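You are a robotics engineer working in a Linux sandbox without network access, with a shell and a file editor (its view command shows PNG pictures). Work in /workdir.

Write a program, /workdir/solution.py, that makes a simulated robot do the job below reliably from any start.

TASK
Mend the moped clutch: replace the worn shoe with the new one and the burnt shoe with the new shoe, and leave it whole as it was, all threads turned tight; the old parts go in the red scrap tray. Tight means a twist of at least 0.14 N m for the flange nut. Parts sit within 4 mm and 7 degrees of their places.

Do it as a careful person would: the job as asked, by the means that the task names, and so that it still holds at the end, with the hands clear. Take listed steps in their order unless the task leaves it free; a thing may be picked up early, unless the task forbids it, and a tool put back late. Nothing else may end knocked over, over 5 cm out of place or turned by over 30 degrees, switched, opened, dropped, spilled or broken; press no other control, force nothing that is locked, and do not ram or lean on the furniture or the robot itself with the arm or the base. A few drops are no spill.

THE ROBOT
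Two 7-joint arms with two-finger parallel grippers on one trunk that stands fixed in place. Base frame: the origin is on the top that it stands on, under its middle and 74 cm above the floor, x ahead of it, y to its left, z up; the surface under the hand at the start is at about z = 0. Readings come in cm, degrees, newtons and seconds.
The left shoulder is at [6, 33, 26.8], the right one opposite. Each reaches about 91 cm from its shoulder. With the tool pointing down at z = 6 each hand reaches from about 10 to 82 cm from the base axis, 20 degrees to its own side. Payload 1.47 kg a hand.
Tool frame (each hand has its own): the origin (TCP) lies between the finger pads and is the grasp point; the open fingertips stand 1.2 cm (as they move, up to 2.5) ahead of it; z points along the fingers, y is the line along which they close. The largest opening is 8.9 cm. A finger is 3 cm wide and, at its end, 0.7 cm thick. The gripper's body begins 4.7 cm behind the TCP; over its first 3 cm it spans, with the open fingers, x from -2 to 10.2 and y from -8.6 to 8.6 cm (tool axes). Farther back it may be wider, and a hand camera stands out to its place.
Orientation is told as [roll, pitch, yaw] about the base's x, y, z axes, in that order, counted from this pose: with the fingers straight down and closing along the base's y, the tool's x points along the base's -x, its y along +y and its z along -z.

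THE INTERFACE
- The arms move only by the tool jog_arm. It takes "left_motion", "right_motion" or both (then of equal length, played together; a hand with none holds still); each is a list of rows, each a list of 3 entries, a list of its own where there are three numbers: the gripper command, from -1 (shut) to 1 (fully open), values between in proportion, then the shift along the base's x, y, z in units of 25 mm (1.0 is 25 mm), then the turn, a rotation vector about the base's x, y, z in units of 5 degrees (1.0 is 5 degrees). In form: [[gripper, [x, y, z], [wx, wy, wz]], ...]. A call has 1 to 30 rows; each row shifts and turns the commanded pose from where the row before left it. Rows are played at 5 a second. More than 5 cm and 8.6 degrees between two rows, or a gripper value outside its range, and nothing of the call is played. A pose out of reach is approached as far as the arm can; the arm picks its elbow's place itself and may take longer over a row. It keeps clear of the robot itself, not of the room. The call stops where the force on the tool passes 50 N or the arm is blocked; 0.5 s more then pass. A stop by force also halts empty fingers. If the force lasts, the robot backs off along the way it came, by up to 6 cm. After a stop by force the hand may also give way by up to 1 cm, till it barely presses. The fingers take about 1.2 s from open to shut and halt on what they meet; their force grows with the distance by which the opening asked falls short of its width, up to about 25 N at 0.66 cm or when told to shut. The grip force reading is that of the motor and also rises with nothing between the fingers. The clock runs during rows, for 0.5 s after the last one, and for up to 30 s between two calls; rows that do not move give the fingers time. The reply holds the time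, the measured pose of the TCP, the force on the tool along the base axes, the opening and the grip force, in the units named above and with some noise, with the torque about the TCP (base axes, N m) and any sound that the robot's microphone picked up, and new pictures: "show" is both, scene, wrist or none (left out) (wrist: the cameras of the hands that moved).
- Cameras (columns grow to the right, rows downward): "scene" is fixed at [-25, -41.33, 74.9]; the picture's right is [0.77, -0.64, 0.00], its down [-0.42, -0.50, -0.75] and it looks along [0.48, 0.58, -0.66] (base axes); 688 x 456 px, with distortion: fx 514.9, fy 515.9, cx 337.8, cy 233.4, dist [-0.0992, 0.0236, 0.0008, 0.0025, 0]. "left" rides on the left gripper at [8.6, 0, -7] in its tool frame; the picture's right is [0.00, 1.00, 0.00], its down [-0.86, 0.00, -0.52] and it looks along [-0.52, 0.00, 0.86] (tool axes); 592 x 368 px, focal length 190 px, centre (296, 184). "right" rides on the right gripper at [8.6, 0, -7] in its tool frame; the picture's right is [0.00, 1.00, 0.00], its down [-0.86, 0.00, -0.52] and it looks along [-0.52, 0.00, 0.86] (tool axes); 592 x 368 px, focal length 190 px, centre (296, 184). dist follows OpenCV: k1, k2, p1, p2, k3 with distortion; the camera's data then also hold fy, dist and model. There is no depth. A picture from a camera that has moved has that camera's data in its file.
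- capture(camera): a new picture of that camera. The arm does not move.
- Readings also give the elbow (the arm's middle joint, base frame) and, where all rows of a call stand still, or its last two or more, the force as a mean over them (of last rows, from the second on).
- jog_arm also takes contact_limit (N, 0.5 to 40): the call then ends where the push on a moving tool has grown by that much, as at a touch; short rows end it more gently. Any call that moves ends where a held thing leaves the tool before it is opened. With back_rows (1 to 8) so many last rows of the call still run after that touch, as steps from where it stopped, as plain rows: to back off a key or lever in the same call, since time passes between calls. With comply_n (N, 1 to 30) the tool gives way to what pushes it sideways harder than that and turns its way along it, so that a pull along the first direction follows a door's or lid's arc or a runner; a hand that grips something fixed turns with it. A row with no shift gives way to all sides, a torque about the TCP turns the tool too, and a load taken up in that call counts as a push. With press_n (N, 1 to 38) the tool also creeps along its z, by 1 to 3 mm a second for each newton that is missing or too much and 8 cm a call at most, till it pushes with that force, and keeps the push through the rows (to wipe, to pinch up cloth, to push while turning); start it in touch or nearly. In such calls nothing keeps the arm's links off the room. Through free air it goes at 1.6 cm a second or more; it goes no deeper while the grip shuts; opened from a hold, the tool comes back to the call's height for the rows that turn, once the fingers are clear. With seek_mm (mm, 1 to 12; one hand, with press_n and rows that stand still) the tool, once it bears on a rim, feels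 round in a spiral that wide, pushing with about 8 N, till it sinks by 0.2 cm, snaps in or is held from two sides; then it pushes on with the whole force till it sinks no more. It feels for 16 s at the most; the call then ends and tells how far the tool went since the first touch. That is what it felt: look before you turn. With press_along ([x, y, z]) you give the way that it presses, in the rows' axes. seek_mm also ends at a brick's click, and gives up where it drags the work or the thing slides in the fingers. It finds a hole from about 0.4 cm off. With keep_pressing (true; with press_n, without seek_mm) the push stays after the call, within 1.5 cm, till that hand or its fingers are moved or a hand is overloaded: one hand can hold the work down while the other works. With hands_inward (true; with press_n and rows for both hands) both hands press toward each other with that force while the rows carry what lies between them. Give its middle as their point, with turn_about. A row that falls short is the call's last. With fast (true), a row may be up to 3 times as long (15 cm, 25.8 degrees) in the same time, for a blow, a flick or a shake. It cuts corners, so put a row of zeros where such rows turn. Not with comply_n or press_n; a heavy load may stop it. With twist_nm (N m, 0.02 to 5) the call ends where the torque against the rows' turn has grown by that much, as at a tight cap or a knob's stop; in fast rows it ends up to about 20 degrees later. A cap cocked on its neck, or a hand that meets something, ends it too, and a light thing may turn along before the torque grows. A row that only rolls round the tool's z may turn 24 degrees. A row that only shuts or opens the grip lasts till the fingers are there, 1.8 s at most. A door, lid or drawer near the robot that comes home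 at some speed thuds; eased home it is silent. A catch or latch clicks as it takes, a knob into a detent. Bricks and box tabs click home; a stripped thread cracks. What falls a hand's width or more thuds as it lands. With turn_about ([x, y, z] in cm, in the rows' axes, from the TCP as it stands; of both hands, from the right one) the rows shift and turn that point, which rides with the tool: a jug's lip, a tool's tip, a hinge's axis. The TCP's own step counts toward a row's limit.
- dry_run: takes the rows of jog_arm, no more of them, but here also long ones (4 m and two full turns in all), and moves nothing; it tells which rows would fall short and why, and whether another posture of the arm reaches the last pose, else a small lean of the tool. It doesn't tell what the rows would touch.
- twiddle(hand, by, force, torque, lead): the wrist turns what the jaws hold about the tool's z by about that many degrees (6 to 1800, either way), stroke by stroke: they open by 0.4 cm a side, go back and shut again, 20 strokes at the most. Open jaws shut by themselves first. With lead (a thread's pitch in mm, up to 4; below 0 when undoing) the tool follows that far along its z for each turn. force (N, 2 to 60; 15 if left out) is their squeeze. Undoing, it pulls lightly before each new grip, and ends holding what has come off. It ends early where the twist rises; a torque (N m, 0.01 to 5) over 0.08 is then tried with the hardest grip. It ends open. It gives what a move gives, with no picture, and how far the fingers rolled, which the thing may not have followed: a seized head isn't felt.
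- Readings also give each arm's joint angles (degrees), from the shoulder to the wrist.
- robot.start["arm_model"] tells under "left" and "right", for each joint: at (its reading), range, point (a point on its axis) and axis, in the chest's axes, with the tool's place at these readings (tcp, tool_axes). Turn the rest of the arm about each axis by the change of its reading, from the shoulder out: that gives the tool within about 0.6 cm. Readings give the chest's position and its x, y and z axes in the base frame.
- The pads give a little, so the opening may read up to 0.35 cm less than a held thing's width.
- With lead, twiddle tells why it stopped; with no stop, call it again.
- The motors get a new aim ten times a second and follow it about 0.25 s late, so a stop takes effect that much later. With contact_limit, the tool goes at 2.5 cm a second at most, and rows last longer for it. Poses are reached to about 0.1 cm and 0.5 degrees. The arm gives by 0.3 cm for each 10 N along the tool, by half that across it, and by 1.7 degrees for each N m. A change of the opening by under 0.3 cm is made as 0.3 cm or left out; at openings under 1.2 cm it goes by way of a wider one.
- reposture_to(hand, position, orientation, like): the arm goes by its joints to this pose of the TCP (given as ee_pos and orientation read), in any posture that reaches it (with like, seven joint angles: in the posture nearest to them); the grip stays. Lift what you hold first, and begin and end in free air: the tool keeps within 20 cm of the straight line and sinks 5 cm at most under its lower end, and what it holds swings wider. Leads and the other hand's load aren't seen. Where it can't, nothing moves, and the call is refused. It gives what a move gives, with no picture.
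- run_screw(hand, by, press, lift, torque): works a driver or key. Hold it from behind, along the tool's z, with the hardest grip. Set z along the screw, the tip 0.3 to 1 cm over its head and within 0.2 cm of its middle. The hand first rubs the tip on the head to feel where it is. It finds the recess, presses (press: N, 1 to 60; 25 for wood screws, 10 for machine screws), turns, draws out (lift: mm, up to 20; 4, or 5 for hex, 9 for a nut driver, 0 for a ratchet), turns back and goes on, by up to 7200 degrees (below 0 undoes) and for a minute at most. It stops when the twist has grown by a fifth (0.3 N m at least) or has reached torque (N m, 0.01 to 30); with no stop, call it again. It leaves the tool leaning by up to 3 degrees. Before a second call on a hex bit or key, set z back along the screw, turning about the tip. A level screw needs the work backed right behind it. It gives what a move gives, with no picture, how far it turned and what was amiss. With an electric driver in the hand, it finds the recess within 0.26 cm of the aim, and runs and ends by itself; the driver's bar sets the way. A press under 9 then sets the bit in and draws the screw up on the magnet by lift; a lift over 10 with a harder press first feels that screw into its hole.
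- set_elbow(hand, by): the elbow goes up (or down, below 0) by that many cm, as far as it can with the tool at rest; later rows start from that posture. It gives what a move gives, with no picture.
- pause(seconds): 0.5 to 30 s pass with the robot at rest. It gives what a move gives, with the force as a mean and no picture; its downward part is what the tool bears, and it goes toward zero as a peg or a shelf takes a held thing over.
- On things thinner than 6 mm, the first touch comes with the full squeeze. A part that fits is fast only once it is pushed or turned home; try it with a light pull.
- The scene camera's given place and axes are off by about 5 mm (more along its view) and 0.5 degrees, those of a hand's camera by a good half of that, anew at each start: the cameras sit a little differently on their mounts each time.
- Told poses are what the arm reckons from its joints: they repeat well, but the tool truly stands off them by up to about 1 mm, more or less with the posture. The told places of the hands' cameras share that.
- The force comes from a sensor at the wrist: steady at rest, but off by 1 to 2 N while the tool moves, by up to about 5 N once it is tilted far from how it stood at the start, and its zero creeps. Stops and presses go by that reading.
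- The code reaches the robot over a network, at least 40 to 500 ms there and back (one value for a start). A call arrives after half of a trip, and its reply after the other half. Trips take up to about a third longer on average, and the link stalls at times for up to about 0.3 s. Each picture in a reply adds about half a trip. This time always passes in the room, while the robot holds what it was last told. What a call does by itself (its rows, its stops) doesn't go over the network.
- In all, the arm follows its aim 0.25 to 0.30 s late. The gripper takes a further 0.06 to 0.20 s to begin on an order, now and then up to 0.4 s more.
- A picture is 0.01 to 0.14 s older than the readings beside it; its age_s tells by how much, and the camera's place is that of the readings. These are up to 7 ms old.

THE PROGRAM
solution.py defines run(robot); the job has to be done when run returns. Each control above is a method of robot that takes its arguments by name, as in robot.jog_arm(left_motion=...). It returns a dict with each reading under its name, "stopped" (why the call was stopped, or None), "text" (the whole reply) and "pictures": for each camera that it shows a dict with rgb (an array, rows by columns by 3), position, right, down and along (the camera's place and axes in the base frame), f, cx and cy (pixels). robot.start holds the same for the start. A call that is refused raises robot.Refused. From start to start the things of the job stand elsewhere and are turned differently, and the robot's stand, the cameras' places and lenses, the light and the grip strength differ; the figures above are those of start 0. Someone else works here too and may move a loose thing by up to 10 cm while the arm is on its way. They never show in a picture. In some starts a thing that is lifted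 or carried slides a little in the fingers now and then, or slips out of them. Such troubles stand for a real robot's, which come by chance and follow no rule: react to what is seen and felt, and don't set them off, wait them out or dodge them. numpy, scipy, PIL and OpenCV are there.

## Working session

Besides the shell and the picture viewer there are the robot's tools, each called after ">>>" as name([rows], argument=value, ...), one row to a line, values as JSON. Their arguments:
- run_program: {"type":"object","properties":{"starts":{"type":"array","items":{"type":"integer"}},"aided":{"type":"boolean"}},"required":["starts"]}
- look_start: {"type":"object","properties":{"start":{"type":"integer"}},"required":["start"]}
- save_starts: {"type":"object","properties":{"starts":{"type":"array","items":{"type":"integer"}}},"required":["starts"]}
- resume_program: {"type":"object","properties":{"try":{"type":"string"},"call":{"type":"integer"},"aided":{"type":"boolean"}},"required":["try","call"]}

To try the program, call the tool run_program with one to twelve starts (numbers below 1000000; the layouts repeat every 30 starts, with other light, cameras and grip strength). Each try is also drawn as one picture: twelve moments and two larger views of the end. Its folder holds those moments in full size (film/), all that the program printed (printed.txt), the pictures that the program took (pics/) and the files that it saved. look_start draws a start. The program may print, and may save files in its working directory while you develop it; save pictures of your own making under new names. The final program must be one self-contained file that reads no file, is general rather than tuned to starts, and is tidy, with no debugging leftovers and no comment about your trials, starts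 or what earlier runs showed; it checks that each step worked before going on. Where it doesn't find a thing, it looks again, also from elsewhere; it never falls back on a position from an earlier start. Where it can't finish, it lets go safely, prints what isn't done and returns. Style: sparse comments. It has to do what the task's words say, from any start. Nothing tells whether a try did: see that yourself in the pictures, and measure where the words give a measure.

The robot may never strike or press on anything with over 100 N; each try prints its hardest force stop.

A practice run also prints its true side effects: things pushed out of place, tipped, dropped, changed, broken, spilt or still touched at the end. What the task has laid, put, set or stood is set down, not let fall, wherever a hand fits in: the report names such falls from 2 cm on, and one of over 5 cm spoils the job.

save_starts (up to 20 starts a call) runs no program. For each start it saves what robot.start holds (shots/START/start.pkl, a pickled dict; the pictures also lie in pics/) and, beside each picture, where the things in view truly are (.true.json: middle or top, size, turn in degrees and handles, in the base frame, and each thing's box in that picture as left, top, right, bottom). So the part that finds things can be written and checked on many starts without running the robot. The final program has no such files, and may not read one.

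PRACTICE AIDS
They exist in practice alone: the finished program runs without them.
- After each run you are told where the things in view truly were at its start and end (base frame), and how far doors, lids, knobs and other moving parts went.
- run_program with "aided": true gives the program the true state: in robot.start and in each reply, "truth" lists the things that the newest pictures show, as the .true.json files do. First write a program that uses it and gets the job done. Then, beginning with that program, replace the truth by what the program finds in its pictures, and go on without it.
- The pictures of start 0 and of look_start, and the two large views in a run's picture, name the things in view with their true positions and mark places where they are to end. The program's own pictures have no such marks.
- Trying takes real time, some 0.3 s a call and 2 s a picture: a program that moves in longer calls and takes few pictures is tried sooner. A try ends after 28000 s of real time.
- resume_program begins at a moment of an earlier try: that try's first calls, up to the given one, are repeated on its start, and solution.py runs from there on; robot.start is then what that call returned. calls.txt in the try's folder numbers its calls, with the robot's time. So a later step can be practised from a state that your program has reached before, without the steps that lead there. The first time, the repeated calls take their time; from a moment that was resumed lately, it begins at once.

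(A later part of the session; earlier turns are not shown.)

```bash
cd /workdir; grep "RESULT\|FAILED\|GIVEN\|MISHAP" runs/037_start*/log.txt; cat dl.sh; cat final.sh; cat mk3.sh; wc -l src/*.py
```

```text
runs/037_start2/log.txt:[125 381] RESULT spring (0, 0.0) ok ([9.9, 9.8, 0.5], -152.0, 0) 60
runs/037_start2/log.txt:[214 547] RESULT nut (0, 0.0) ok ([38.0, -24.0, 0.7], 9.0, 0) 142
runs/037_start2/log.txt:[536 1128] MISHAP Mishap('the spring does not come to lie upright')
runs/037_start2/log.txt:[835 1643] MISHAP Mishap('the spring does not come to lie upright')
runs/037_start2/log.txt:[835 1643] FAILED Mishap('the spring does not come to lie upright') [('persist', 1652), ('put_aside', 1496)]
runs/037_start2/log.txt:[835 1643] RESULT spring Mishap('the spring does not come to lie upright')
runs/037_start4/log.txt:[136 400] RESULT nut (0, 0.0) ok ([27.9, -26.2, 0.7], 101.0, 0) 80
runs/037_start4/log.txt:[227 559] RESULT spring (12, 0.5) ok ([12.0, 10.1, 0.5], 47.0, 0) 139
runs/037_start4/log.txt:[317 735] RESULT spring (21, 1.1) ok ([12.1, 10.0, 0.5], 49.0, 0) 151
runs/037_start4/log.txt:[599 1252] MISHAP Mishap('the spring does not come to lie upright')
runs/037_start4/log.txt:[615 1290] RESULT spring (90, 0.5) ok ([11.9, 10.0, 0.5], 152.0, 0) 532
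runs/037_start6/log.txt:[142 378] RESULT spring (0, 0.0) ok ([42.0, 7.9, 0.5], 80.0, 0) 66
runs/037_start6/log.txt:[235 523] MISHAP Mishap('there is no place for the spring')
runs/037_start6/log.txt:[254 536] MISHAP Mishap('there is no place for the spring')
runs/037_start6/log.txt:[254 536] FAILED Mishap('there is no place for the spring') [('persist', 1652), ('put_aside', 1495), ('park', 1359), ('carry', 1339)]
runs/037_start6/log.txt:[254 536] RESULT spring Mishap('there is no place for the spring')
runs/037_start7/log.txt:[184 474] RESULT nut (0, 0.0) ok ([32.1, 22.2, 0.7], -155.0, 0) 152
runs/037_start7/log.txt:[609 1276] RESULT nut (95, 1.1) ok ([27.9, 4.0, 0.7], -68.0, 0) 778
runs/037_start8/log.txt:[114 372] RESULT spring (0, 0.0) ok ([24.0, 6.0, 0.5], 173.0, 0) 56
runs/037_start8/log.txt:[152 453] RESULT spring (0, 0.0) ok ([19.9, 4.1, 0.5], -125.0, 0) 60
runs/037_start8/log.txt:[449 1066] MISHAP Mishap('the spring does not come to lie upright')
runs/037_start8/log.txt:[505 1190] RESULT spring (47, 0.6) ok ([42.1, -7.9, 0.5], 69.0, 0) 715
#!/bin/bash
# dl.sh log from_call to_call [max lines]
awk -v a=$2 -v b=$3 '{n=substr($1,2)+0} n>=a && n<=b' runs/$1/log.txt | grep "DRILL\|found\|approach\|gripped\|missed\|set down\|dragged\|FAILED\|DROPPED\|STOP\|examine\|rival" | sed 's/np.float64//; s/ d\[.*//; s/  */ /g' | cut -c1-170 | head -${4:-24}
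#!/bin/bash
cd /workdir; cat src/a_arm.py src/b_vision.py src/c_bench.py src/d_worker.py src/e_repair.py src/f_run.py | grep -v '^ *note(' > solution.py
python -c "import ast;ast.parse(open('/workdir/solution.py').read())"; grep -n "note(\|fmt(" solution.py; wc -l solution.py
#!/bin/bash
# usage: mk3.sh last [run_folder state_number]
cd /workdir; cat src/a_arm.py src/b_vision.py src/c_bench.py src/d_worker.py src/e_repair.py src/dev.py > solution.py
echo "LAST = $1" >> solution.py
if [ -n "$2" ]; then f=runs/$2/state$(printf %02d $3).txt; echo "STATE = '$(tail -1 $f)'" >> solution.py; echo "resume $2 at call $(head -1 $f)"; else echo "STATE = None" >> solution.py; fi
python -c "import ast;ast.parse(open('/workdir/solution.py').read())"; python -m pyflakes solution.py 2>/dev/null
exit 0
  315 src/a_arm.py
  457 src/b_vision.py
  152 src/c_bench.py
  486 src/d_worker.py
   98 src/dev.py
    8 src/dev0.py
  264 src/e_repair.py
   16 src/f_run.py
 1796 total
```

```bash
cd /workdir; ./dl.sh 037_start6 140 260 30; echo; ./dl.sh 037_start2 214 835 50
```

```text
[144 380] approach spring 4.38 2 1.04 (42.38 9.84 2.72 y79.8 t0.0,0.0)
[149 389] gripped spring 1.05 -0.0 [-0.6 -0.2 -0.2]
[151 393] ===== DRILL tumble spring
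[167 418] found spring 1.05 [40. 7.1 0.52] yaw -67 tilt 90 TRUE ([40.1, 7.2, 0.5], 28.0, 93)
[182 439] found spring 1.02 [40.03 7.14 0.52] yaw -152 tilt 90 TRUE ([40.1, 7.2, 0.5], 28.0, 93)
[185 460] approach spring 43.23 26 1.04 (41.23 7.79 2.73 y27.5 t-6.9,13.3)
[188 467] gripped spring 1.05 0.13 [-0.8 -0.7 0.4]
[193 480] set down spring -0.03 (22.15 -27.89 1.06 y82.3 t15.7,-34.9) (23.70 -26.98 3.18 y117.5 t-12.2,51.6)
[205 495] found spring 1.03 [ 18.93 -28.71 0.52] yaw 175 tilt 90 TRUE ([19.1, -28.6, 0.5], 104.0, 93)
[213 514] approach spring 33.85 34 6.05 (19.21 -28.64 2.21 y-166.1 t0.0,0.0)
[216 521] gripped spring 6.13 -0.0 [-0.3 -0.5 0.4]
[254 536] FAILED Mishap('there is no place for the spring') [('persist', 1652), ('put_aside', 1495), ('park', 1359), ('carry', 1339)]

[216 552] approach spring 7.75 2 1.04 (8.31 9.05 2.72 y-151.7 t0.0,0.0)
[220 561] gripped spring 1.04 -0.05 [-0.3 0.1 0.3]
[223 569] ===== DRILL tumble spring
[238 589] found spring 0.99 [31.6 22.67 0.52] yaw -135 tilt 135 TRUE ([31.6, 22.5, 0.5], 45.0, 135)
[253 613] found spring 0.94 [31.58 22.67 0.52] yaw 45 tilt 135 TRUE ([31.6, 22.5, 0.5], 45.0, 135)
[256 632] approach spring 60.93 23 1.04 (30.54 21.59 2.60 y45.3 t0.0,0.0)
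[259 640] gripped spring 1.15 0.02 [-0.2 0.3 0.3]
[264 654] set down spring 0.11 (27.83 21.74 2.01 y-107.6 t-46.2,63.8) (27.36 20.36 3.82 y-179.5 t43.3,-49.9)
[279 674] found spring 1.13 [29.97 23.57 0.52] yaw -16 tilt 135 TRUE ([30.0, 23.4, 0.5], 164.0, 135)
[298 702] found spring 1.11 [29.98 23.53 0.52] yaw -16 tilt 135 TRUE ([30.0, 23.4, 0.5], 164.0, 135)
[304 724] approach spring 68.41 32 6.05 (29.87 23.14 2.21 y74.2 t0.0,0.0)
[307 731] gripped spring 6.11 0.01 [0. 0.4 0. ]
[321 754] set down spring 0.25 (28.00 21.69 0.97 y-1.1 t-70.3,1.2) (27.94 20.82 2.24 y-90.8 t64.7,-1.0)
[340 777] found spring 1.04 [27.99 21.76 0.52] yaw 69 tilt 90 TRUE ([28.0, 21.6, 0.5], -8.0, 93)
[359 804] found spring 1.02 [27.97 21.74 0.52] yaw 173 tilt 90 TRUE ([28.0, 21.6, 0.5], -8.0, 93)
[365 822] approach spring 38.37 40 6.05 (28.01 22.02 2.21 y-97.2 t0.0,0.0)
[368 830] gripped spring 6.11 -0.01 [0.3 0.6 0.4]
[377 847] set down spring 0.26 (33.89 -8.14 0.78 y-52.2 t-21.2,27.6) (33.16 -8.72 2.39 y-142.4 t33.7,-43.7)
[397 871] found spring 1.15 [34.62 -7.42 0.52] yaw 126 tilt 135 TRUE ([34.7, -7.6, 0.5], -54.0, 135)
[412 895] found spring 1.1 [34.63 -7.42 0.52] yaw 126 tilt 135 TRUE ([34.7, -7.6, 0.5], -54.0, 135)
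[414 913] approach spring 72.18 40 6.05 (34.96 -7.18 2.51 y36.2 t0.0,0.0)
[417 920] gripped spring 6.11 -0.06 [-0.1 0.5 0.2]
[422 932] set down spring 0.23 (27.87 23.66 0.87 y140.4 t62.0,-50.5) (27.62 23.45 2.55 y51.3 t27.3,-21.9)
[437 955] found spring 1.12 [28.11 24.4 0.52] yaw 141 tilt 135 TRUE ([28.2, 24.3, 0.5], -39.0, 135)
[452 979] found spring 1.09 [28.1 24.41 0.52] yaw 141 tilt 135 TRUE ([28.2, 24.3, 0.5], -39.0, 135)
[454 992] approach spring 57.59 54 6.05 (28.36 24.73 2.21 y-129.4 t0.0,0.0)
[457 1000] gripped spring 6.11 -0.04 [-0.3 0.7 0.3]
[462 1011] set down spring 0.33 (26.09 19.71 1.09 y4.2 t-79.6,-6.9) (26.12 19.10 2.46 y-84.6 t54.9,5.1)
[477 1028] found spring 1.02 [25.93 20.08 0.52] yaw -153 tilt 90 TRUE ([26.0, 20.0, 0.5], 5.0, 93)
[492 1053] found spring 0.99 [26.04 20.1 0.52] yaw -179 tilt 90 TRUE ([26.0, 20.0, 0.5], 5.0, 93)
[494 1066] approach spring 36.67 40 6.05 (26.01 20.38 2.21 y-84.3 t0.0,0.0)
[497 1074] gripped spring 6.11 -0.03 [-0.1 0.6 0.2]
[502 1083] set down spring 0.32 (26.06 19.79 0.85 y5.7 t-39.7,-3.9) (26.11 18.99 2.49 y-84.3 t49.8,5.0)
[517 1101] found spring 1.12 [25.97 20.81 0.52] yaw -175 tilt 135 TRUE ([26.0, 20.7, 0.5], 5.0, 135)
[536 1128] found spring 1.08 [25.98 20.8 0.52] yaw -175 tilt 135 TRUE ([26.0, 20.7, 0.5], 5.0, 135)
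[539 1144] approach spring 58.68 59 6.05 (25.94 21.20 2.21 y-84.8 t0.0,0.0)
[542 1152] gripped spring 6.11 -0.02 [-0.2 0.6 0.6]
[555 1168] set down spring 0.29 (26.02 19.73 1.05 y2.9 t-84.7,-6.0) (26.07 19.21 2.46 y-84.8 t50.0,4.5)
[570 1185] found spring 1.0 [26.02 19.89 0.52] yaw 168 tilt 90 TRUE ([26.0, 19.8, 0.5], 5.0, 93)
[593 1217] found spring 0.98 [25.99 19.87 0.52] yaw -172 tilt 90 TRUE ([26.0, 19.8, 0.5], 5.0, 93)
[595 1231] approach spring 38.61 40 6.05 (25.96 20.15 2.21 y-84.7 t0.0,0.0)
[598 1238] gripped spring 6.11 -0.01 [-0.5 0.8 0.1]
[603 1248] set down spring 0.3 (26.07 19.75 0.82 y5.4 t-39.9,-3.3) (26.13 18.94 2.47 y-84.8 t49.7,4.6)
[618 1265] found spring 1.13 [25.99 20.79 0.52] yaw -175 tilt 135 TRUE ([26.0, 20.7, 0.5], 5.0, 135)
[637 1292] found spring 1.09 [25.95 20.77 0.52] yaw -175 tilt 135 TRUE ([26.0, 20.7, 0.5], 5.0, 135)
[643 1309] approach spring 58.71 59 6.05 (25.91 21.18 2.21 y-84.8 t0.0,0.0)
[646 1317] gripped spring 6.11 -0.0 [-0.7 0.6 0.5]
[651 1328] set down spring 0.32 (26.08 19.64 1.07 y5.3 t-84.9,-7.9) (26.17 19.11 2.49 y-84.4 t49.6,4.9)
[666 1347] found spring 1.01 [26.04 19.95 0.52] yaw 104 tilt 90 TRUE ([26.1, 19.8, 0.5], 5.0, 93)
[685 1375] found spring 1.0 [26.05 19.93 0.52] yaw 180 tilt 90 TRUE ([26.1, 19.8, 0.5], 5.0, 93)
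```

```bash
cd /workdir; cat src/c_bench.py
```

```text
# ---------------------------------------------------------------- the bench

class Part:
    """A thing and where it is: on the bench, or riding on a holder (the clutch, the tray or the arm)."""

    def __init__(self, name, shape, offset, holder=None):
        self.name, self.shape, self.offset, self.holder = name, shape, offset, holder
        self.seat, self.grip, self.missed_at = offset, None, []

    @property
    def pose(self):
        return self.holder.pose @ self.offset if self.holder else self.offset

    @property
    def solids(self):
        T = self.pose
        return [apply(T, solid) for solid in self.shape.solids]

    @property
    def upright(self):
        """Whether it lies the right way up on the bare mat."""
        return not self.holder and self.offset[2, 3] < .2 and tilt_of(self.offset) < 3

    def place(self, T, holder=None):
        self.offset, self.holder = inv(holder.pose) @ T if holder else T, holder


ROBOT = [prism(ring(5.6), 0, 5), prism(oblong(10, 2.8) - [3, 0, 0], 0, 10.5), prism(ring(3, centre=(-2, -2, 0)), 0, 40),
         *[prism(ring(radius, centre=(6, y, 0)), 0, top) for y in (33, -33) for radius, top in ((6.6, 2), (5, 40))]]


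class Floor:
    """Heights over the bench. What is neither bare mat nor a known solid counts as a steep hill."""
    cell, corner, cells = .5, np.array([-25., -60., 0]), (220, 270)
    margins = [0, .5, 1, 1.5, 2, 3, 4]

    def __init__(self, views, solids):
        grid = np.dstack([*np.indices(self.cells) * self.cell, np.zeros(self.cells)]) + self.corner
        bare = np.max([view.sample(view.colours['mat'], grid) for view in views], 0) > .5
        known = cv2.dilate(self.stamped(np.zeros(self.cells, np.float32), solids), self.disc(2)) > 0
        unknown = cv2.morphologyEx((~bare & ~known).astype(np.uint8), cv2.MORPH_OPEN, self.disc(1))
        self.hills = 3 * self.cell * cv2.distanceTransform(unknown, cv2.DIST_L2, 5)
        self.update(solids)

    def disc(self, radius):
        return cv2.getStructuringElement(cv2.MORPH_ELLIPSE, (2 * round(radius / self.cell) + 1,) * 2)

    def index(self, points):
        cells = np.round((points[..., :2] - self.corner[:2]) / self.cell).astype(np.int32)
        return np.clip(cells, 0, np.array(self.cells, np.int32) - 1)

    def stamped(self, heights, solids):
        for solid in solids + ROBOT:
            layer = np.zeros_like(heights)
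            cv2.fillConvexPoly(layer, cv2.convexHull(self.index(solid)[:, ::-1].copy()), float(solid[:, 2].max()))
            heights = np.maximum(heights, layer)
        return heights

    def update(self, solids):
        heights = self.stamped(self.hills, solids)
        self.layers = np.array([cv2.dilate(heights, self.disc(margin)) for margin in self.margins])

    def hill(self, points):
        cells = self.index(points)
        return self.hills[cells[..., 0], cells[..., 1]]

    def unknown(self, view):
        """Mask of the pixels that look at a hill."""
        return np.any([self.hill(view.ground(z)) > z for z in (0, 2, 4, 6, 9)], 0)

    def under(self, points, margin):
        """The greatest height near each point; margin counts through the margins."""
        cells = self.index(points)
        return self.layers[margin, cells[..., 0], cells[..., 1]]

    def room(self, points):
        """How far points stay sideways from anything higher, up to 4 cm; -1 if they meet something."""
        clear = (self.under(points, slice(None)) < points[:, 2] + .1).all(1)
        return self.margins[clear.sum() - 1] if clear[0] else -1

    def crowding(self, points, shift):
        """Grows with what points would meet while they shift, and with what stands round them at the end."""
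        met = sum(np.clip(self.under(points + shift * part, 0) - points[:, 2], 0, 1).mean() for part in (.25, .5, .75, 1))
        return 5 * met + np.clip(self.under(points + shift, slice(None)) - points[:, 2], 0, 1).mean()

    def lift(self, poses, points, from_end, lowest):
        """How far each pose has to rise for its points to pass over everything, more closely near a way's ends."""
        moved = points @ poses[:, :3, :3].transpose(0, 2, 1) + poses[:, None, :3, 3]
        care = np.minimum(from_end, 3)[:, None]
        ground = self.under(moved, care.astype(int)) + .4 + .27 * care
        return (np.maximum(ground, np.minimum(lowest, 4 * from_end[:, None])) - moved[..., 2]).max(1)


class Route:
    """Ways from where the arm is to a goal. With a load they keep low and over bare mat, where a fall does no harm."""

    def __init__(self, arm, floor, load, goal):
        self.arm, self.floor, self.load = arm, floor, load
        self.ends = np.array([arm.unfold(arm.aim), arm.unfold(goal)])
        points = [hand_points(arm.width), finger_points(arm.opening or 1, 1), finger_points(arm.opening or 1, -1)]
        self.points = np.vstack(points + ([apply(load.offset, load.shape.points)] if load else []))

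    def from_end(self, way):
        return np.min([distance + angle / 8 for distance, angle in (Arm.spans(way, end) for end in self.ends)], 0)

    def heights(self, way):
        """The least height of the tool at each station."""
        return way[:, 6] + self.floor.lift(self.arm.fold(way), self.points, self.from_end(way), 3.3 if self.load else 5.5)

    def detour(self):
        """The best way through a lattice of reaches, bearings and stages of the wrist's turn."""
        stages = np.linspace(*self.ends, 2 + int(norm(np.diff(self.ends[:, 2:6], axis=0)) / 15))
        reaches = np.union1d(self.ends[:, 0], np.arange(20, 70, 2))
        bearings = np.union1d(self.ends[:, 1], np.arange(-120, 40, 3))
        lattice = np.tile(stages[:, None, None], (1, len(reaches), len(bearings), 1))
        lattice[..., 0], lattice[..., 1] = reaches[:, None], bearings
        shape, stations = lattice.shape[:3], lattice.reshape(-1, 7)
        heights = np.concatenate([self.heights(layer.reshape(-1, 7)) for layer in lattice])
        excess = heights - heights.min() if self.load else .15 * np.maximum(heights - self.ends[:, 6].max(), 0)
        toll = 1 + excess + .4 * excess ** 2 + .5 * np.maximum(23 - stations[:, 0], 0)
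        numbers = np.pad(np.arange(len(stations)).reshape(shape), 1, constant_values=-1)
        onward = np.array([np.roll(numbers, move, (0, 1, 2))[1:-1, 1:-1, 1:-1].ravel()
                           for move in itertools.product((0, -1), (-1, 0, 1), (-1, 0, 1)) if any(move)])
        here, there = np.nonzero(onward >= 0)[1], onward[onward >= 0]
        distance, angle = Arm.spans(stations[here], stations[there])
        cost = (np.hypot(distance, angle / 4) + .5 * abs(heights[here] - heights[there])) * (toll[here] + toll[there])
        first, last = (np.ravel_multi_index((stage, reaches.searchsorted(end[0]), bearings.searchsorted(end[1])), shape)
                       for stage, end in zip((0, shape[0] - 1), self.ends))
        _, before = csgraph.dijkstra(csr_matrix((cost + 1e-6, (here, there)), (len(stations),) * 2), indices=first,
                                     return_predecessors=True)
        chain = [last]
        while chain[0] != first:
            chain.insert(0, before[chain[0]])
        return stations[chain]

    def path(self, way):
        """Poses along a way, with its corners rounded, at heights that clear everything."""
        way = self.arm.pace(way, .6, 3)
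        way[1:-1] = gaussian_filter1d(way, 1.2, 0, mode='nearest')[1:-1]
        heights = np.maximum(self.heights(way), 0 if self.load else np.linspace(*self.ends[:, 6], len(way)))
        heights[[0, -1]] = self.ends[:, 6]
        rows = np.arange(len(way))
        way[:, 6] = (heights - .8 * np.maximum(abs(rows - rows[:, None]) - 1, 0)).max(1)
        way = np.vstack([self.ends[0], way, self.ends[1]])
        steps = np.minimum(1.2 + .5 * self.from_end(way[1:]), 2.5 if self.load else 4)
        return list(self.arm.fold(self.arm.pace(way, steps))[1:])

    def paths(self):
        yield self.path(self.detour())
        yield self.path(self.ends)
```

```bash
cd /workdir; sed -n 1,250p src/d_worker.py
```

```text
# ---------------------------------------------------------------- handling

BENCH = (-8, 56, -40, 50)
AHEAD = pose(z=-3.2)
LOOKOUTS = [tool(26, 18, 30, 0, 31), tool(24, -6, 30, 0, 31), tool(36, -10, 29, 180), tool(36, 12, 29, 180),
            tool(33, 34, 29, 180), tool(28, 22, 29, 90), tool(16, 10, 29, 130), tool(28, -16, 29, 90)]
LEANS = [DOWN @ spin([roll, pitch, 0]) for roll in range(-52, 53, 13) for pitch in range(-65, 66, 5)]


class Worker:
    """Looks for parts and moves them with the left arm."""

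    def __init__(self, robot):
        self.robot = robot
        self.arm = Arm(robot, 'left')
        self.camera_error = EYE
        self.parts, self.chance = [], np.random.default_rng(0)
        self.floor = self.plate = self.held_by = None

    @property
    def load(self):
        return next((part for part in self.parts if part.holder is self.arm), None)

    def solids(self, but=()):
        return [solid for part in self.parts if part not in but and part.holder not in but for solid in part.solids]

    def look(self):
        picture = self.robot.capture(camera='left')['pictures']['left']
        return View(picture, self.camera_error, self.arm.pose, self.arm.width)

    # ---- getting about

    def glide(self, goal, end=None):
        arm = self.arm
        self.floor.update(self.solids(but=[arm]))
        with suppress(FellShort):
            for path in Route(arm, self.floor, self.load, goal).paths():
                low = max(T[2, 3] for T in path) < max(30, goal[2, 3], arm.z) + 2
                if low and arm.reaches(path + ([] if end is None else line(goal, end))):
                    note('   path', len(path), ' '.join('%.0f' % T[2, 3] for T in path) if self.load else '')
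                    arm.follow(path)
                    note('   at', fmt(arm.pose), arm.reading('joint angles').round())
                    return True
        return False

    def rise(self, z):
        """Goes up to z at least; after the first few cm the tool also turns straight down."""
        arm = self.arm
        clear, top = raised(arm.aim, np.clip(z - arm.z, 0, 3)), at_height(level(arm.aim), max(arm.z, z)) @ DOWN
        with suppress(FellShort):
            arm.follow(line(arm.aim, clear) + line(clear, top))

    def straighten(self):
        """Brings the elbow upright again, at the nearest place that is easy for the arm."""
        arm = self.arm
        self.floor.update(self.solids(but=[arm]))
        easy = arm.over(arm.aim, arm.z, np.clip(arm.roll(arm.aim), -130, 130), 24)
        lift = self.floor.lift(easy[None], Route(arm, self.floor, self.load, easy).points, np.array([9]), 3.3)[0]
        easy = raised(easy, max(lift + 2, 0))
        with suppress(FellShort):
            if arm.swivel < 110 and self.glide(easy):
                return arm.reposture(easy)
        self.rise(28)
        arm.reposture(arm.over(self.plate.pose, 30))

    def travel(self, goal, end=None):
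        """Goes to goal over everything in the way; False if goal, or end after it, is out of reach."""
        if self.arm.swivel < (65 if self.load else 40) and self.glide(goal, end):
            return True
        if self.arm.swivel < 15:
            return False
        self.straighten()
        return self.glide(goal, end)

    def must_travel(self, goal):
        if not self.travel(goal):
            raise Mishap('there is no way to a place that the hand has to get to')

    def overviews(self):
        """Pictures of the whole bench from above."""
        arm = self.arm
        self.rise(30)
        if not self.load:
            arm.opening = OPEN
        arm.reposture(LOOKOUTS[0])
        for lookout in LOOKOUTS:
            path = arm.sweep(lookout, 4.5)
            if arm.reaches(path):
                arm.follow(path)
                yield self.look()

    # ---- finding things

    def sightings(self, shape, views, area=BENCH, height=0., cell=.3):
        """Distinct poses at which the views show a shape, the surest first."""
        found = []
        for view in views:
            for score, T in spot(shape, view, area, height, cell):
                hiding = [apply(T, solid) for solid in shape.solids + shape.covers]
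                fit = Fit([(shape, EYE)], [view], T, (.5, .5, 0, 0, 0, 6), hiding, (4, 3, 2, 1.5))
                if fit.good:
                    found.append((score * fit.share ** 2, fit.pose))
        ranked = [T for _, T in sorted(found, key=lambda sighting: -sighting[0])]
        return [T for k, T in enumerate(ranked) if all(apart(T, other) > shape.spacing / 2 for other in ranked[:k])]

    def refit(self, part, views, spread, reaches=(6, 4, 2.5, 1.5)):
        """Corrects the pose of a part that is about where it is thought to be."""
        fit = Fit([(part.shape, EYE)], views, part.pose, spread, self.solids(), reaches)
        note('refit', part.name, fit, part.pose)
        if fit.good:
            part.place(fit.pose, part.holder)
        return fit.good

    def sight_clutch(self):
        """Takes a picture and sets the clutch where it is for the arm's present posture."""
        view = self.look()
        self.refit(self.plate, [view], (.1, .1, .07, 0, 0, .1))
        return view

    def sight_load(self, view):
        """Finds how the held part sits in the fingers."""
        part, pinch = self.load, self.arm.pose @ pose(z=1.7)
        offset = inv(pinch) @ part.pose
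        for slide in itertools.product((0, .6, -.6), [0], (0, .5), [0], (0, 10, -10), [0]):
            fit = Fit([(part.shape, offset)], [view], pinch @ nudge(slide), part.shape.play, part.solids,
                      (10, 7, 4, 2.5, 1.5))
            note('held', part.name, fit, pinch)
            if fit.good:
                part.place(fit.pose @ offset, self.arm)
                return True
        return False

    def recognise(self, part, view, reach):
        """Looks in one picture for a loose part within reach of where it was."""
        shape, was = part.shape, part.pose
        if self.refit(part, [view], (.4, .4, .03, 0, 0, 4)):
            return True
        x, y = was[:2, 3]
        twins = [other.pose for other in self.parts if other.shape is shape and other is not part]
        area = (max(x - reach, BENCH[0]), min(x + reach, BENCH[1]), max(y - reach, BENCH[2]), min(y + reach, BENCH[3]))
        for T in self.sightings(shape, [view], area):
            if all(apart(T, twin) > shape.spacing / 2 for twin in twins):
                part.place(pose(*T[:3, 3], yaw_of(was) + wrap(yaw_of(T) - yaw_of(was), shape.period)))
                note('   moved', part.name, fmt(was), fmt(part.pose))
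                return True
        return False

    def search(self, part):
        if not any(self.recognise(part, view, 99) for view in self.overviews()):
            raise Mishap(f'the {part.name} is not to be seen')

    def circle(self, T, height, rolls, back=0.):
        """Pictures of a place from several sides."""
        stations = (self.arm.over(T, height, roll, 23) @ pose(x=back) for roll in rolls)
        return [self.look() for station in stations if self.travel(station)]

    def evidence(self, part, view):
        """For each of the part's hues, how much each pixel speaks for that hue of the part being there."""
        others = [other for other in self.parts if other is not part]
        known, unknown = view.cover(self.solids(but=[part]) + ROBOT), self.floor.unknown(view)
        bare, images = ~known & ~unknown, []
        for hue in part.shape.hues:
            alike = view.cover([s for other in others if hue in other.shape.hues for s in other.solids] + ROBOT, 2)
            has = cv2.morphologyEx(view.colours[hue], cv2.MORPH_CLOSE, np.ones((4, 4), np.uint8))
            has = np.maximum(has, .8 * bare * (1 - view.colours['mat']))
            sure = np.select([alike, unknown], [.05, .1 if hue == 'plain' else .4], 1)
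            if hue in PLATE.hues:
                plate = view.cover([apply(self.plate.pose, oblong(4.9, 6.7, .8))], 0)
                plate &= ~view.cover([s for other in others if other is not self.plate for s in other.solids])
                has, sure = np.where(plate, has * view.unlike(plate), has), np.where(plate, 1, sure)
            images.append(np.where(view.fingers, 0, has * sure - (1 - has) * np.where(bare, 1, .5)).astype(np.float32))
        return images

    def rested(self, shape, T):
        """A pose near T at which a shape lies still on the bare mat, or T where it leans on something."""
        up = max(shape.rests, key=lambda up: up @ T[2, :3])
        turn = np.degrees(np.cross(T[:3, :3] @ up, [0, 0, 1]))
        middle, body = apply(T, shape.middle), apply(T, shape.points)
        level_pose = pose(*middle) @ spin(turn) @ pose(*-middle) @ T
        level_pose = raised(level_pose, -apply(level_pose, shape.points)[:, 2].min())
        moved = abs(apply(level_pose, shape.points) - body)[:, 2].max()
        return level_pose if moved < (.35 if self.floor.under(body, 1).any() else .8) else T

    def examine(self, part, views, reach):
        """Finds how a fallen part lies within reach of where it is thought to be, and how sure that is."""
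        shape = part.shape
        self.floor.update(self.solids(but=[part]))
        evidence, found = [self.evidence(part, view) for view in views], []
        for tilt in (0, 90, 180):
            guess, score = match_outline(shape, views, evidence, part.pose, reach, self.floor, tilt)
            for T in (self.rested(shape, guess @ alike) for alike in shape.lookalikes):
                fit = Fit([(shape, EYE)], views, T, (.3, .3, .3, 5, 5, 5), self.solids(but=[part]), (4, 3, 2, 1.5))
                T = self.rested(shape, fit.pose) if fit.good else T
                doubts = (fit.share < .6 and abs(T[2, 2]) > .9) + sum(T[2, :3] @ was[2, :3] > .7 for was in part.missed_at)
                found.append((score + .5 * max(fit.share - .55, 0) * fit.good - .08 * doubts, score, T))
        _, score, T = max(found, key=lambda option: option[0])
        return T, score

    def locate(self, part):
        """Finds a part that may have fallen anywhere: near where it was, on the whole bench, or about the clutch."""
        was, sides, best, sure = at_height(level(part.pose), 0), (130, 45, -45, -130), None, .08
        self.rise(19)
        self.arm.opening = OPEN
        for centre, views, reach, doubt in ((was, lambda: self.circle(was, 19, sides), 22, 0),
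                                            (was, self.overviews, 45, .15),
                                            (self.plate.pose, lambda: self.circle(self.plate.pose, 17, sides, 4), 10, 0)):
            part.place(centre)
            views = list(views())
            T, score = self.examine(part, views, reach) if len(views) > 1 else (None, 0)
            if score - doubt > sure:
                best, sure = T, score - doubt
            if sure > .3:
                break
        if best is not None:
            part.place(best)
            if not part.upright or part.shape is NUT or sure < .3:
                body = apply(best, part.shape.points)
                views = self.circle(pose(*body.mean(0)), max(body[:, 2].max() + 7, 13), (-130, -65, 0, 65, 130), 3)
                best, sure = self.examine(part, views, 3) if len(views) > 2 else (best, sure)
        part.place(best if sure > .08 else was)
        if sure <= .08:
            raise Mishap(f'the {part.name} is not to be seen')

    # ---- picking up and putting down

    def approach(self, part, grips, rise):
        """Brings the hand to rise before the best of the grips that can be had, and returns that grip, if any."""
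        arm, options = self.arm, []
        self.floor.update(self.solids(but=[part, part.holder or part]))
        for grip in grips:
            T = part.pose @ grip.pose
            room = self.floor.room(apply(T, np.vstack([hand_points(grip.opening), hand_points(grip.width)])))
            if room >= 0 and arm.strain(T) < 50:
                options.append((grip.cost + arm.strain(T) + 20 * (grip is not part.grip) + 14 / (room + .25), grip))
        for cost, grip in sorted(options, key=lambda option: option[0])[:30]:
            T, arm.opening = part.pose @ grip.pose, grip.opening
            if self.travel(raised(T @ AHEAD, rise - 3.2), T):
                note('approach', part.name, cost, len(options), grip.width, fmt(T))
                return grip
        return None

    def grasp(self, part, grip):
        """Goes down over the part and shuts the fingers; backs off if it is not between them."""
        arm, hover, goal = self.arm, self.arm.aim, part.pose @ grip.pose
        above = at_height(goal @ AHEAD, arm.z)
        arm.follow(line(arm.aim, above) + line(above, goal @ AHEAD, .5), contact_limit=5)
        arm.settle(goal @ AHEAD, .07)
        arm.lower(goal, 4, .35)
```

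```bash
cd /workdir; sed -n 251,490p src/d_worker.py
```

```text
        offset, short = inv(arm.pose) @ part.pose, arm.z - goal[2, 3]
        if short < .4 and abs(arm.grip(0) - grip.width) < .6 and arm.width > .1:
            arm.held_width, part.holder, part.offset, self.held_by = arm.width, arm, offset, grip
            part.missed_at = []
            note('gripped', part.name, arm.width, short, arm.reading('wrist_force'))
            return True
        note('missed', part.name, arm.width, short)
        part.missed_at.append(part.pose)
        arm.grip(grip.opening)
        arm.follow(line(arm.aim, arm.aim @ AHEAD, .8) + line(arm.aim @ AHEAD, hover))
        return False

    @cached_property
    def leans(self):
        """The leans of the tool that the arm can take over the mat."""
        places = [pose(*self.arm.shoulder + polar(32, -45)[:2], 4, yaw) for yaw in range(0, 360, 15)]
        return np.array([lean for lean in LEANS if min(self.arm.strain(T @ lean) for T in places) < 11])

    def righted(self, shape, grip, opening, most=66):
        """The pose on the mat, about the origin, that is nearest to upright with the tool leaning by less than most."""
        poses = self.leans @ inv(grip)
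        bottom = (poses[:, 2, :3] @ shape.points.T).min(1) + poses[:, 2, 3]
        gap = np.maximum(bottom - (self.leans[:, 2, :3] @ hand_points(opening).T).min(1), 0)
        lean = np.degrees(np.arccos(np.clip(-self.leans[:, 2, 2], -1, 1)))
        if tilt_of(grip @ DOWN) < min(most, 30) and apply(grip, hand_points(opening))[:, 2].min() > -.2:
            return EYE
        k = np.argmin(np.arccos(np.clip(poses[:, 2, 2], -1, 1)) + .1 * gap + 9 * (gap > shape.fall) + 9 * (lean > most))
        return pose(*-apply(poses[k], shape.points).mean(0)[:2], gap[k] - bottom[k]) @ poses[k]

    def odd_grips(self, part):
        """Grips for a part that lies anyhow, those that let it be turned upright being the cheaper."""
        (skin, normals), T = part.shape.skin, part.pose
        middle, skin = skin.mean(0), skin[normals[:, 2] > -.9]
        for (point, axis, width), side, lean, depth, off in itertools.product(
                part.shape.pinches, (1, -1), (0, 15, -15, 28, -28, 45, -45), (1.1, .7, .4), (0, .7, -.7)):
            x, y, z = side * T[:3, :3] @ axis
            if abs(z) < .65:
                opening = max(width + 1.3, 2.2)
                hand = tool(*apply(T, point), np.degrees(np.arctan2(-x, y))) @ spin([np.degrees(np.arcsin(-z)), 0, 0])
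                hand = hand @ spin([0, lean, 0]) @ pose(x=off, z=depth - fingertip(width))
                along, across, ahead = apply(inv(hand) @ T, skin).T
                struck = (abs(along) < 1.6) & (ahead < fingertip(width)) & (abs(abs(across) - opening / 2 - 1) < 1.2)
                if not struck.any() and ahead.min() > -4 and self.floor.room(apply(hand, hand_points(width))) >= 0:
                    grip = inv(T) @ hand
                    cost = .2 * abs(lean) + 35 * abs(z) - 12 * depth + 4 * abs(off) + 2 * norm(middle - point)
                    tilt = tilt_of(self.righted(part.shape, grip, opening))
                    yield Grip(grip, width, opening, cost + .3 * tilt + 12 * (tilt > 39))

    def drag(self, part):
        """Moves a part that leaves no room for the fingers into the open, from behind or else by pressing on it."""
        skin, tip, strokes = apply(part.pose, part.shape.skin[0][:400]), fingertip(0), {}
        top = skin[np.argmax(skin[:, 2] - .5 * norm(skin[:, :2] - skin.mean(0)[:2], axis=1))]
        fingers = np.vstack([finger_points(0, side) for side in (1, -1)])
        for way in ring(1, n=12):
            cost = 30 * self.floor.crowding(skin, 3.5 * way) + self.chance.uniform(0, 20)
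            for back, yaw, lean in itertools.product((0, 1.3, 2, 3, 4), range(0, 360, 30), (0, 15, -15, 30, -30)):
                hand = tool(*top - back * way - [0, 0, .6 * (back > 0)], yaw, lean) @ pose(z=-tip - .03 * abs(lean))
                along, across, ahead = apply(inv(hand), skin).T
                struck = (abs(along) < 1.6) & (ahead < tip) & (abs(across) < .8 + .7 * np.minimum(tip - ahead, 2))
                swept = (abs(np.cross(way, skin - top)[:, 2]) < .7) & (skin[:, 2] > top[2] - .5) & ((top - skin) @ way > back - 2.5)
                if not back or swept.any() and not struck.any():
                    shift = (3.5 + (back > 0)) * way
                    crowding = self.floor.crowding(apply(hand, fingers), shift)
                    touch = Grip(inv(part.pose) @ hand, 0, 0, cost + 60 * crowding + .5 * abs(lean) + 30 * (back == 0))
                    strokes[touch] = shift, back == 0
        arm, touch = self.arm, self.approach(part, strokes, 5)
        if not touch:
            raise Mishap(f'the {part.name} is out of reach')
        goal, (shift, pressing) = part.pose @ touch.pose, strokes[touch]
        arm.follow(line(arm.aim, raised(goal, 1.5), .8), contact_limit=4)
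        arm.lower(raised(goal, -.8 * pressing), 2)
        options = dict(press_n=3, press_along=[0, 0, -1]) if pressing else dict(contact_limit=8)
        arm.play(line(arm.aim, pose(*shift) @ arm.aim, .25), **options)
        note('dragged', part.name, shift, pressing, fmt(goal), fmt(arm.pose), arm.reply['stopped'])
        arm.go(raised(arm.aim, 3), .6)

    def pick(self, part):
        """Picks a loose part up, if possible with its own grip."""
        for _ in range(10):
            grip, was = part.upright and self.approach(part, part.shape.grips, 6.5), part.pose
            if grip and self.recognise(part, self.look(), 13):
                shift, rotation = difference(was @ grip.pose, part.pose @ grip.pose)
                if norm(shift) < 1.2 and norm(rotation) < 10 and self.grasp(part, grip):
                    return
                if len(part.missed_at) < 2:
                    continue
            elif grip:
                part.missed_at.append(was)
            else:
                self.floor.update(self.solids(but=[part]))
                grip = self.approach(part, list(self.odd_grips(part)), 5)
                if not grip:
                    self.drag(part)
                elif self.grasp(part, grip):
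                    return self.draw(part)
            self.locate(part)
        raise Mishap(f'the {part.name} could not be picked up')

    def reach_for(self, part, grips, rise):
        """Hovers over a part on the clutch and takes a close look."""
        part.grip = self.approach(part, grips, rise)
        if not part.grip:
            raise Mishap(f'the {part.name} is out of reach')
        self.refit(part, [self.sight_clutch()], (.1, .1, .03, 0, 0, 2), (3, 2, 1.5))

    def draw(self, part):
        """Lifts the held part straight off what it lies on."""
        rise = part.shape.rise + .5 if apart(part.pose, self.plate.pose) < 6 else 2
        if self.arm.follow(line(self.arm.aim, raised(self.arm.aim, rise), .35), contact_limit=20):
            self.release(part, part.pose)
            raise Mishap(f'the {part.name} is stuck')

    def lift_off(self, part):
        for _ in range(3):
            self.reach_for(part, part.shape.grips[:part.shape.seated_grips], 6)
            if self.grasp(part, part.grip):
                return self.draw(part)
        raise Mishap(f'the {part.name} could not be gripped')

    def fetch(self, part):
        """Gets the part in hand from wherever it is."""
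        if part.holder is self.plate:
            self.lift_off(part)
        elif part is not self.load:
            self.pick(part)

    def release(self, part, T, holder=None):
        part.place(T, holder)
        self.arm.grip(self.held_by.opening)
        with suppress(FellShort):
            self.arm.follow(line(self.arm.aim, raised(self.arm.aim @ pose(z=-2.5), .5), .6))

    def let_go(self):
        """After a slip: lowers what may still hang in the fingers, and finds the part."""
        arm, part = self.arm, self.load
        part.place(part.pose)
        width = arm.grip(0)
        if width > .15:
            arm.lower(at_height(arm.aim, 3), 3, .4)
            arm.grip(min(width + 1.5, OPEN))
        self.locate(part)

    def set_down(self, part, place, holder=None):
        """Lowers the held part till it stands; False if it meets something too early."""
        arm, hover = self.arm, self.arm.aim
        goal = place @ inv(part.offset)
        if arm.follow(line(arm.aim, raised(goal, 1.2), .4), contact_limit=4):
            arm.go(hover)
            return False
        if tilt_of(place) < 3:
            arm.lower(raised(goal, -.8), 2.5, .18)
        else:  # the force reading wanders while the tool leans far
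            arm.lower(goal, 7, .18)
        note('set down', part.name, arm.z - goal[2, 3], fmt(part.pose), fmt(arm.pose))
        self.release(part, pose(*part.pose[:2, 3] - place[:2, 3]) @ place, holder)
        return True

    def carry(self, part, places):
        """Carries the held part over the first of the places that is in reach, and returns that place."""
        within = (T for T in places if self.arm.strain(T @ inv(part.offset)) < 12)
        for place in itertools.islice(within, 16):
            goal = place @ inv(part.offset)
            if self.travel(raised(goal, 3.5), goal):
                return place
        raise Mishap(f'there is no place for the {part.name}')

    def park(self, part):
        """Sets the held part down on free mat, as near to upright as may be, where its own grip can be had."""
        arm, shape, opening, taken = self.arm, part.shape, self.held_by.opening, []
        rest = self.righted(shape, inv(part.offset), opening)
        points = np.vstack([shape.points, apply(inv(part.offset), hand_points(opening))])
        own = np.vstack([shape.points, apply(part.grip.pose, hand_points(part.grip.opening))])
        points = np.vstack([apply(rest, points), own]) + [0, 0, .05]
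        for _ in range(4):
            self.floor.update(self.solids(but=[arm]) + taken)
            ranked = []
            for x, y in itertools.product(range(10, 52, 2), range(-36, 44, 2)):
                if 23 < arm.bearing(pose(x, y))[0] < 66 and self.floor.room(np.array([[x, y, 0.]])) == 4:
                    for turn in range(-180, 180, 30 if rest is EYE else 15):
                        T = pose(x, y, 0, yaw_of(arm.pose) - yaw_of(rest @ inv(part.offset)) + turn)
                        room = self.floor.room(apply(T, points))
                        if room > 0:
                            ranked.append((30 / room + .3 * apart(T, self.plate.pose) + abs(turn) / 90, T))
            ranked = (T for _, T in sorted(ranked, key=lambda option: option[0]))
            place = self.carry(part, (T @ rest for T in ranked if rest is not EYE or arm.strain(T @ part.grip.pose) < 4))
            if self.set_down(part, place):
                if self.held_by not in shape.grips:
                    self.locate(part)
                elif not part.upright:
                    part.place(at_height(level(part.pose), 0))
                return
            taken += [apply(place, prism(ring(6), 0, 3))]
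        raise Mishap(f'the {part.name} could not be set down')

    def insert(self, part, seat):
        """Lowers the held part onto its seat on the clutch; True if it has gone home."""
        arm, shape = self.arm, part.shape
        self.must_travel(raised(self.plate.pose @ seat @ inv(part.offset), shape.rise + .7))
        for miss in [np.zeros(3)] * 2 + list(ring(.13, n=4)):
            if not self.sight_load(self.sight_clutch()) and miss.any():
                break
            goal = pose(*miss) @ self.plate.pose @ seat @ inv(part.offset)
            arm.settle(raised(goal, shape.rise))
            note('insert', part.name, fmt(goal), fmt(arm.pose))
            arm.lower(raised(goal, -.25), shape.push, .15 if shape.rise < 3 else .25)
            note('   down', arm.z - goal[2, 3], fmt(arm.pose), arm.reading('wrist_force'), arm.reading('moment'))
            if arm.z < goal[2, 3] + shape.home:
                return True
            arm.follow(line(arm.aim, raised(goal, shape.rise + .4), .5))
        return False

    def bring_home(self, part, seat):
        """Ends with the part held on its seat; if the grip is of no use, it is set down and gripped anew."""
        for _ in range(8):
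            self.fetch(part)
            if self.held_by is part.grip and self.insert(part, seat):
                return
            self.park(part)
        raise Mishap(f'the {part.name} does not go into its place')

    def sits(self, part, seat, turn=5.):
        """Checks from two sides that a part lies on its seat, and notes where it is."""
        views = self.circle(self.plate.pose, 16, (45, -45))
        if not views:
            raise Mishap('the clutch is not to be seen')
        self.refit(self.plate, views, (.1, .1, .07, 0, 0, .1))
        seen = self.refit(part, views, (.15, .15, .3, 4, 4, 3))
        error = inv(seat) @ part.offset
        note('sits', part.name, fmt(error))
        if not seen or error[2, 3] > .4 or tilt_of(error) > 5 + 7 * (part.shape is SPRING):
            self.locate(part)
            return False
        part.offset = at_height(level(part.offset), seat[2, 3])
        self.refit(part, views, (.1, .1, .03, 0, 0, 2), (3, 2, 1.5))
        note('     ', part.name, fmt(inv(seat) @ part.offset))
        return apart(seat, part.offset) < .3 and abs(wrap(yaw_of(part.offset) - yaw_of(seat))) < turn
```

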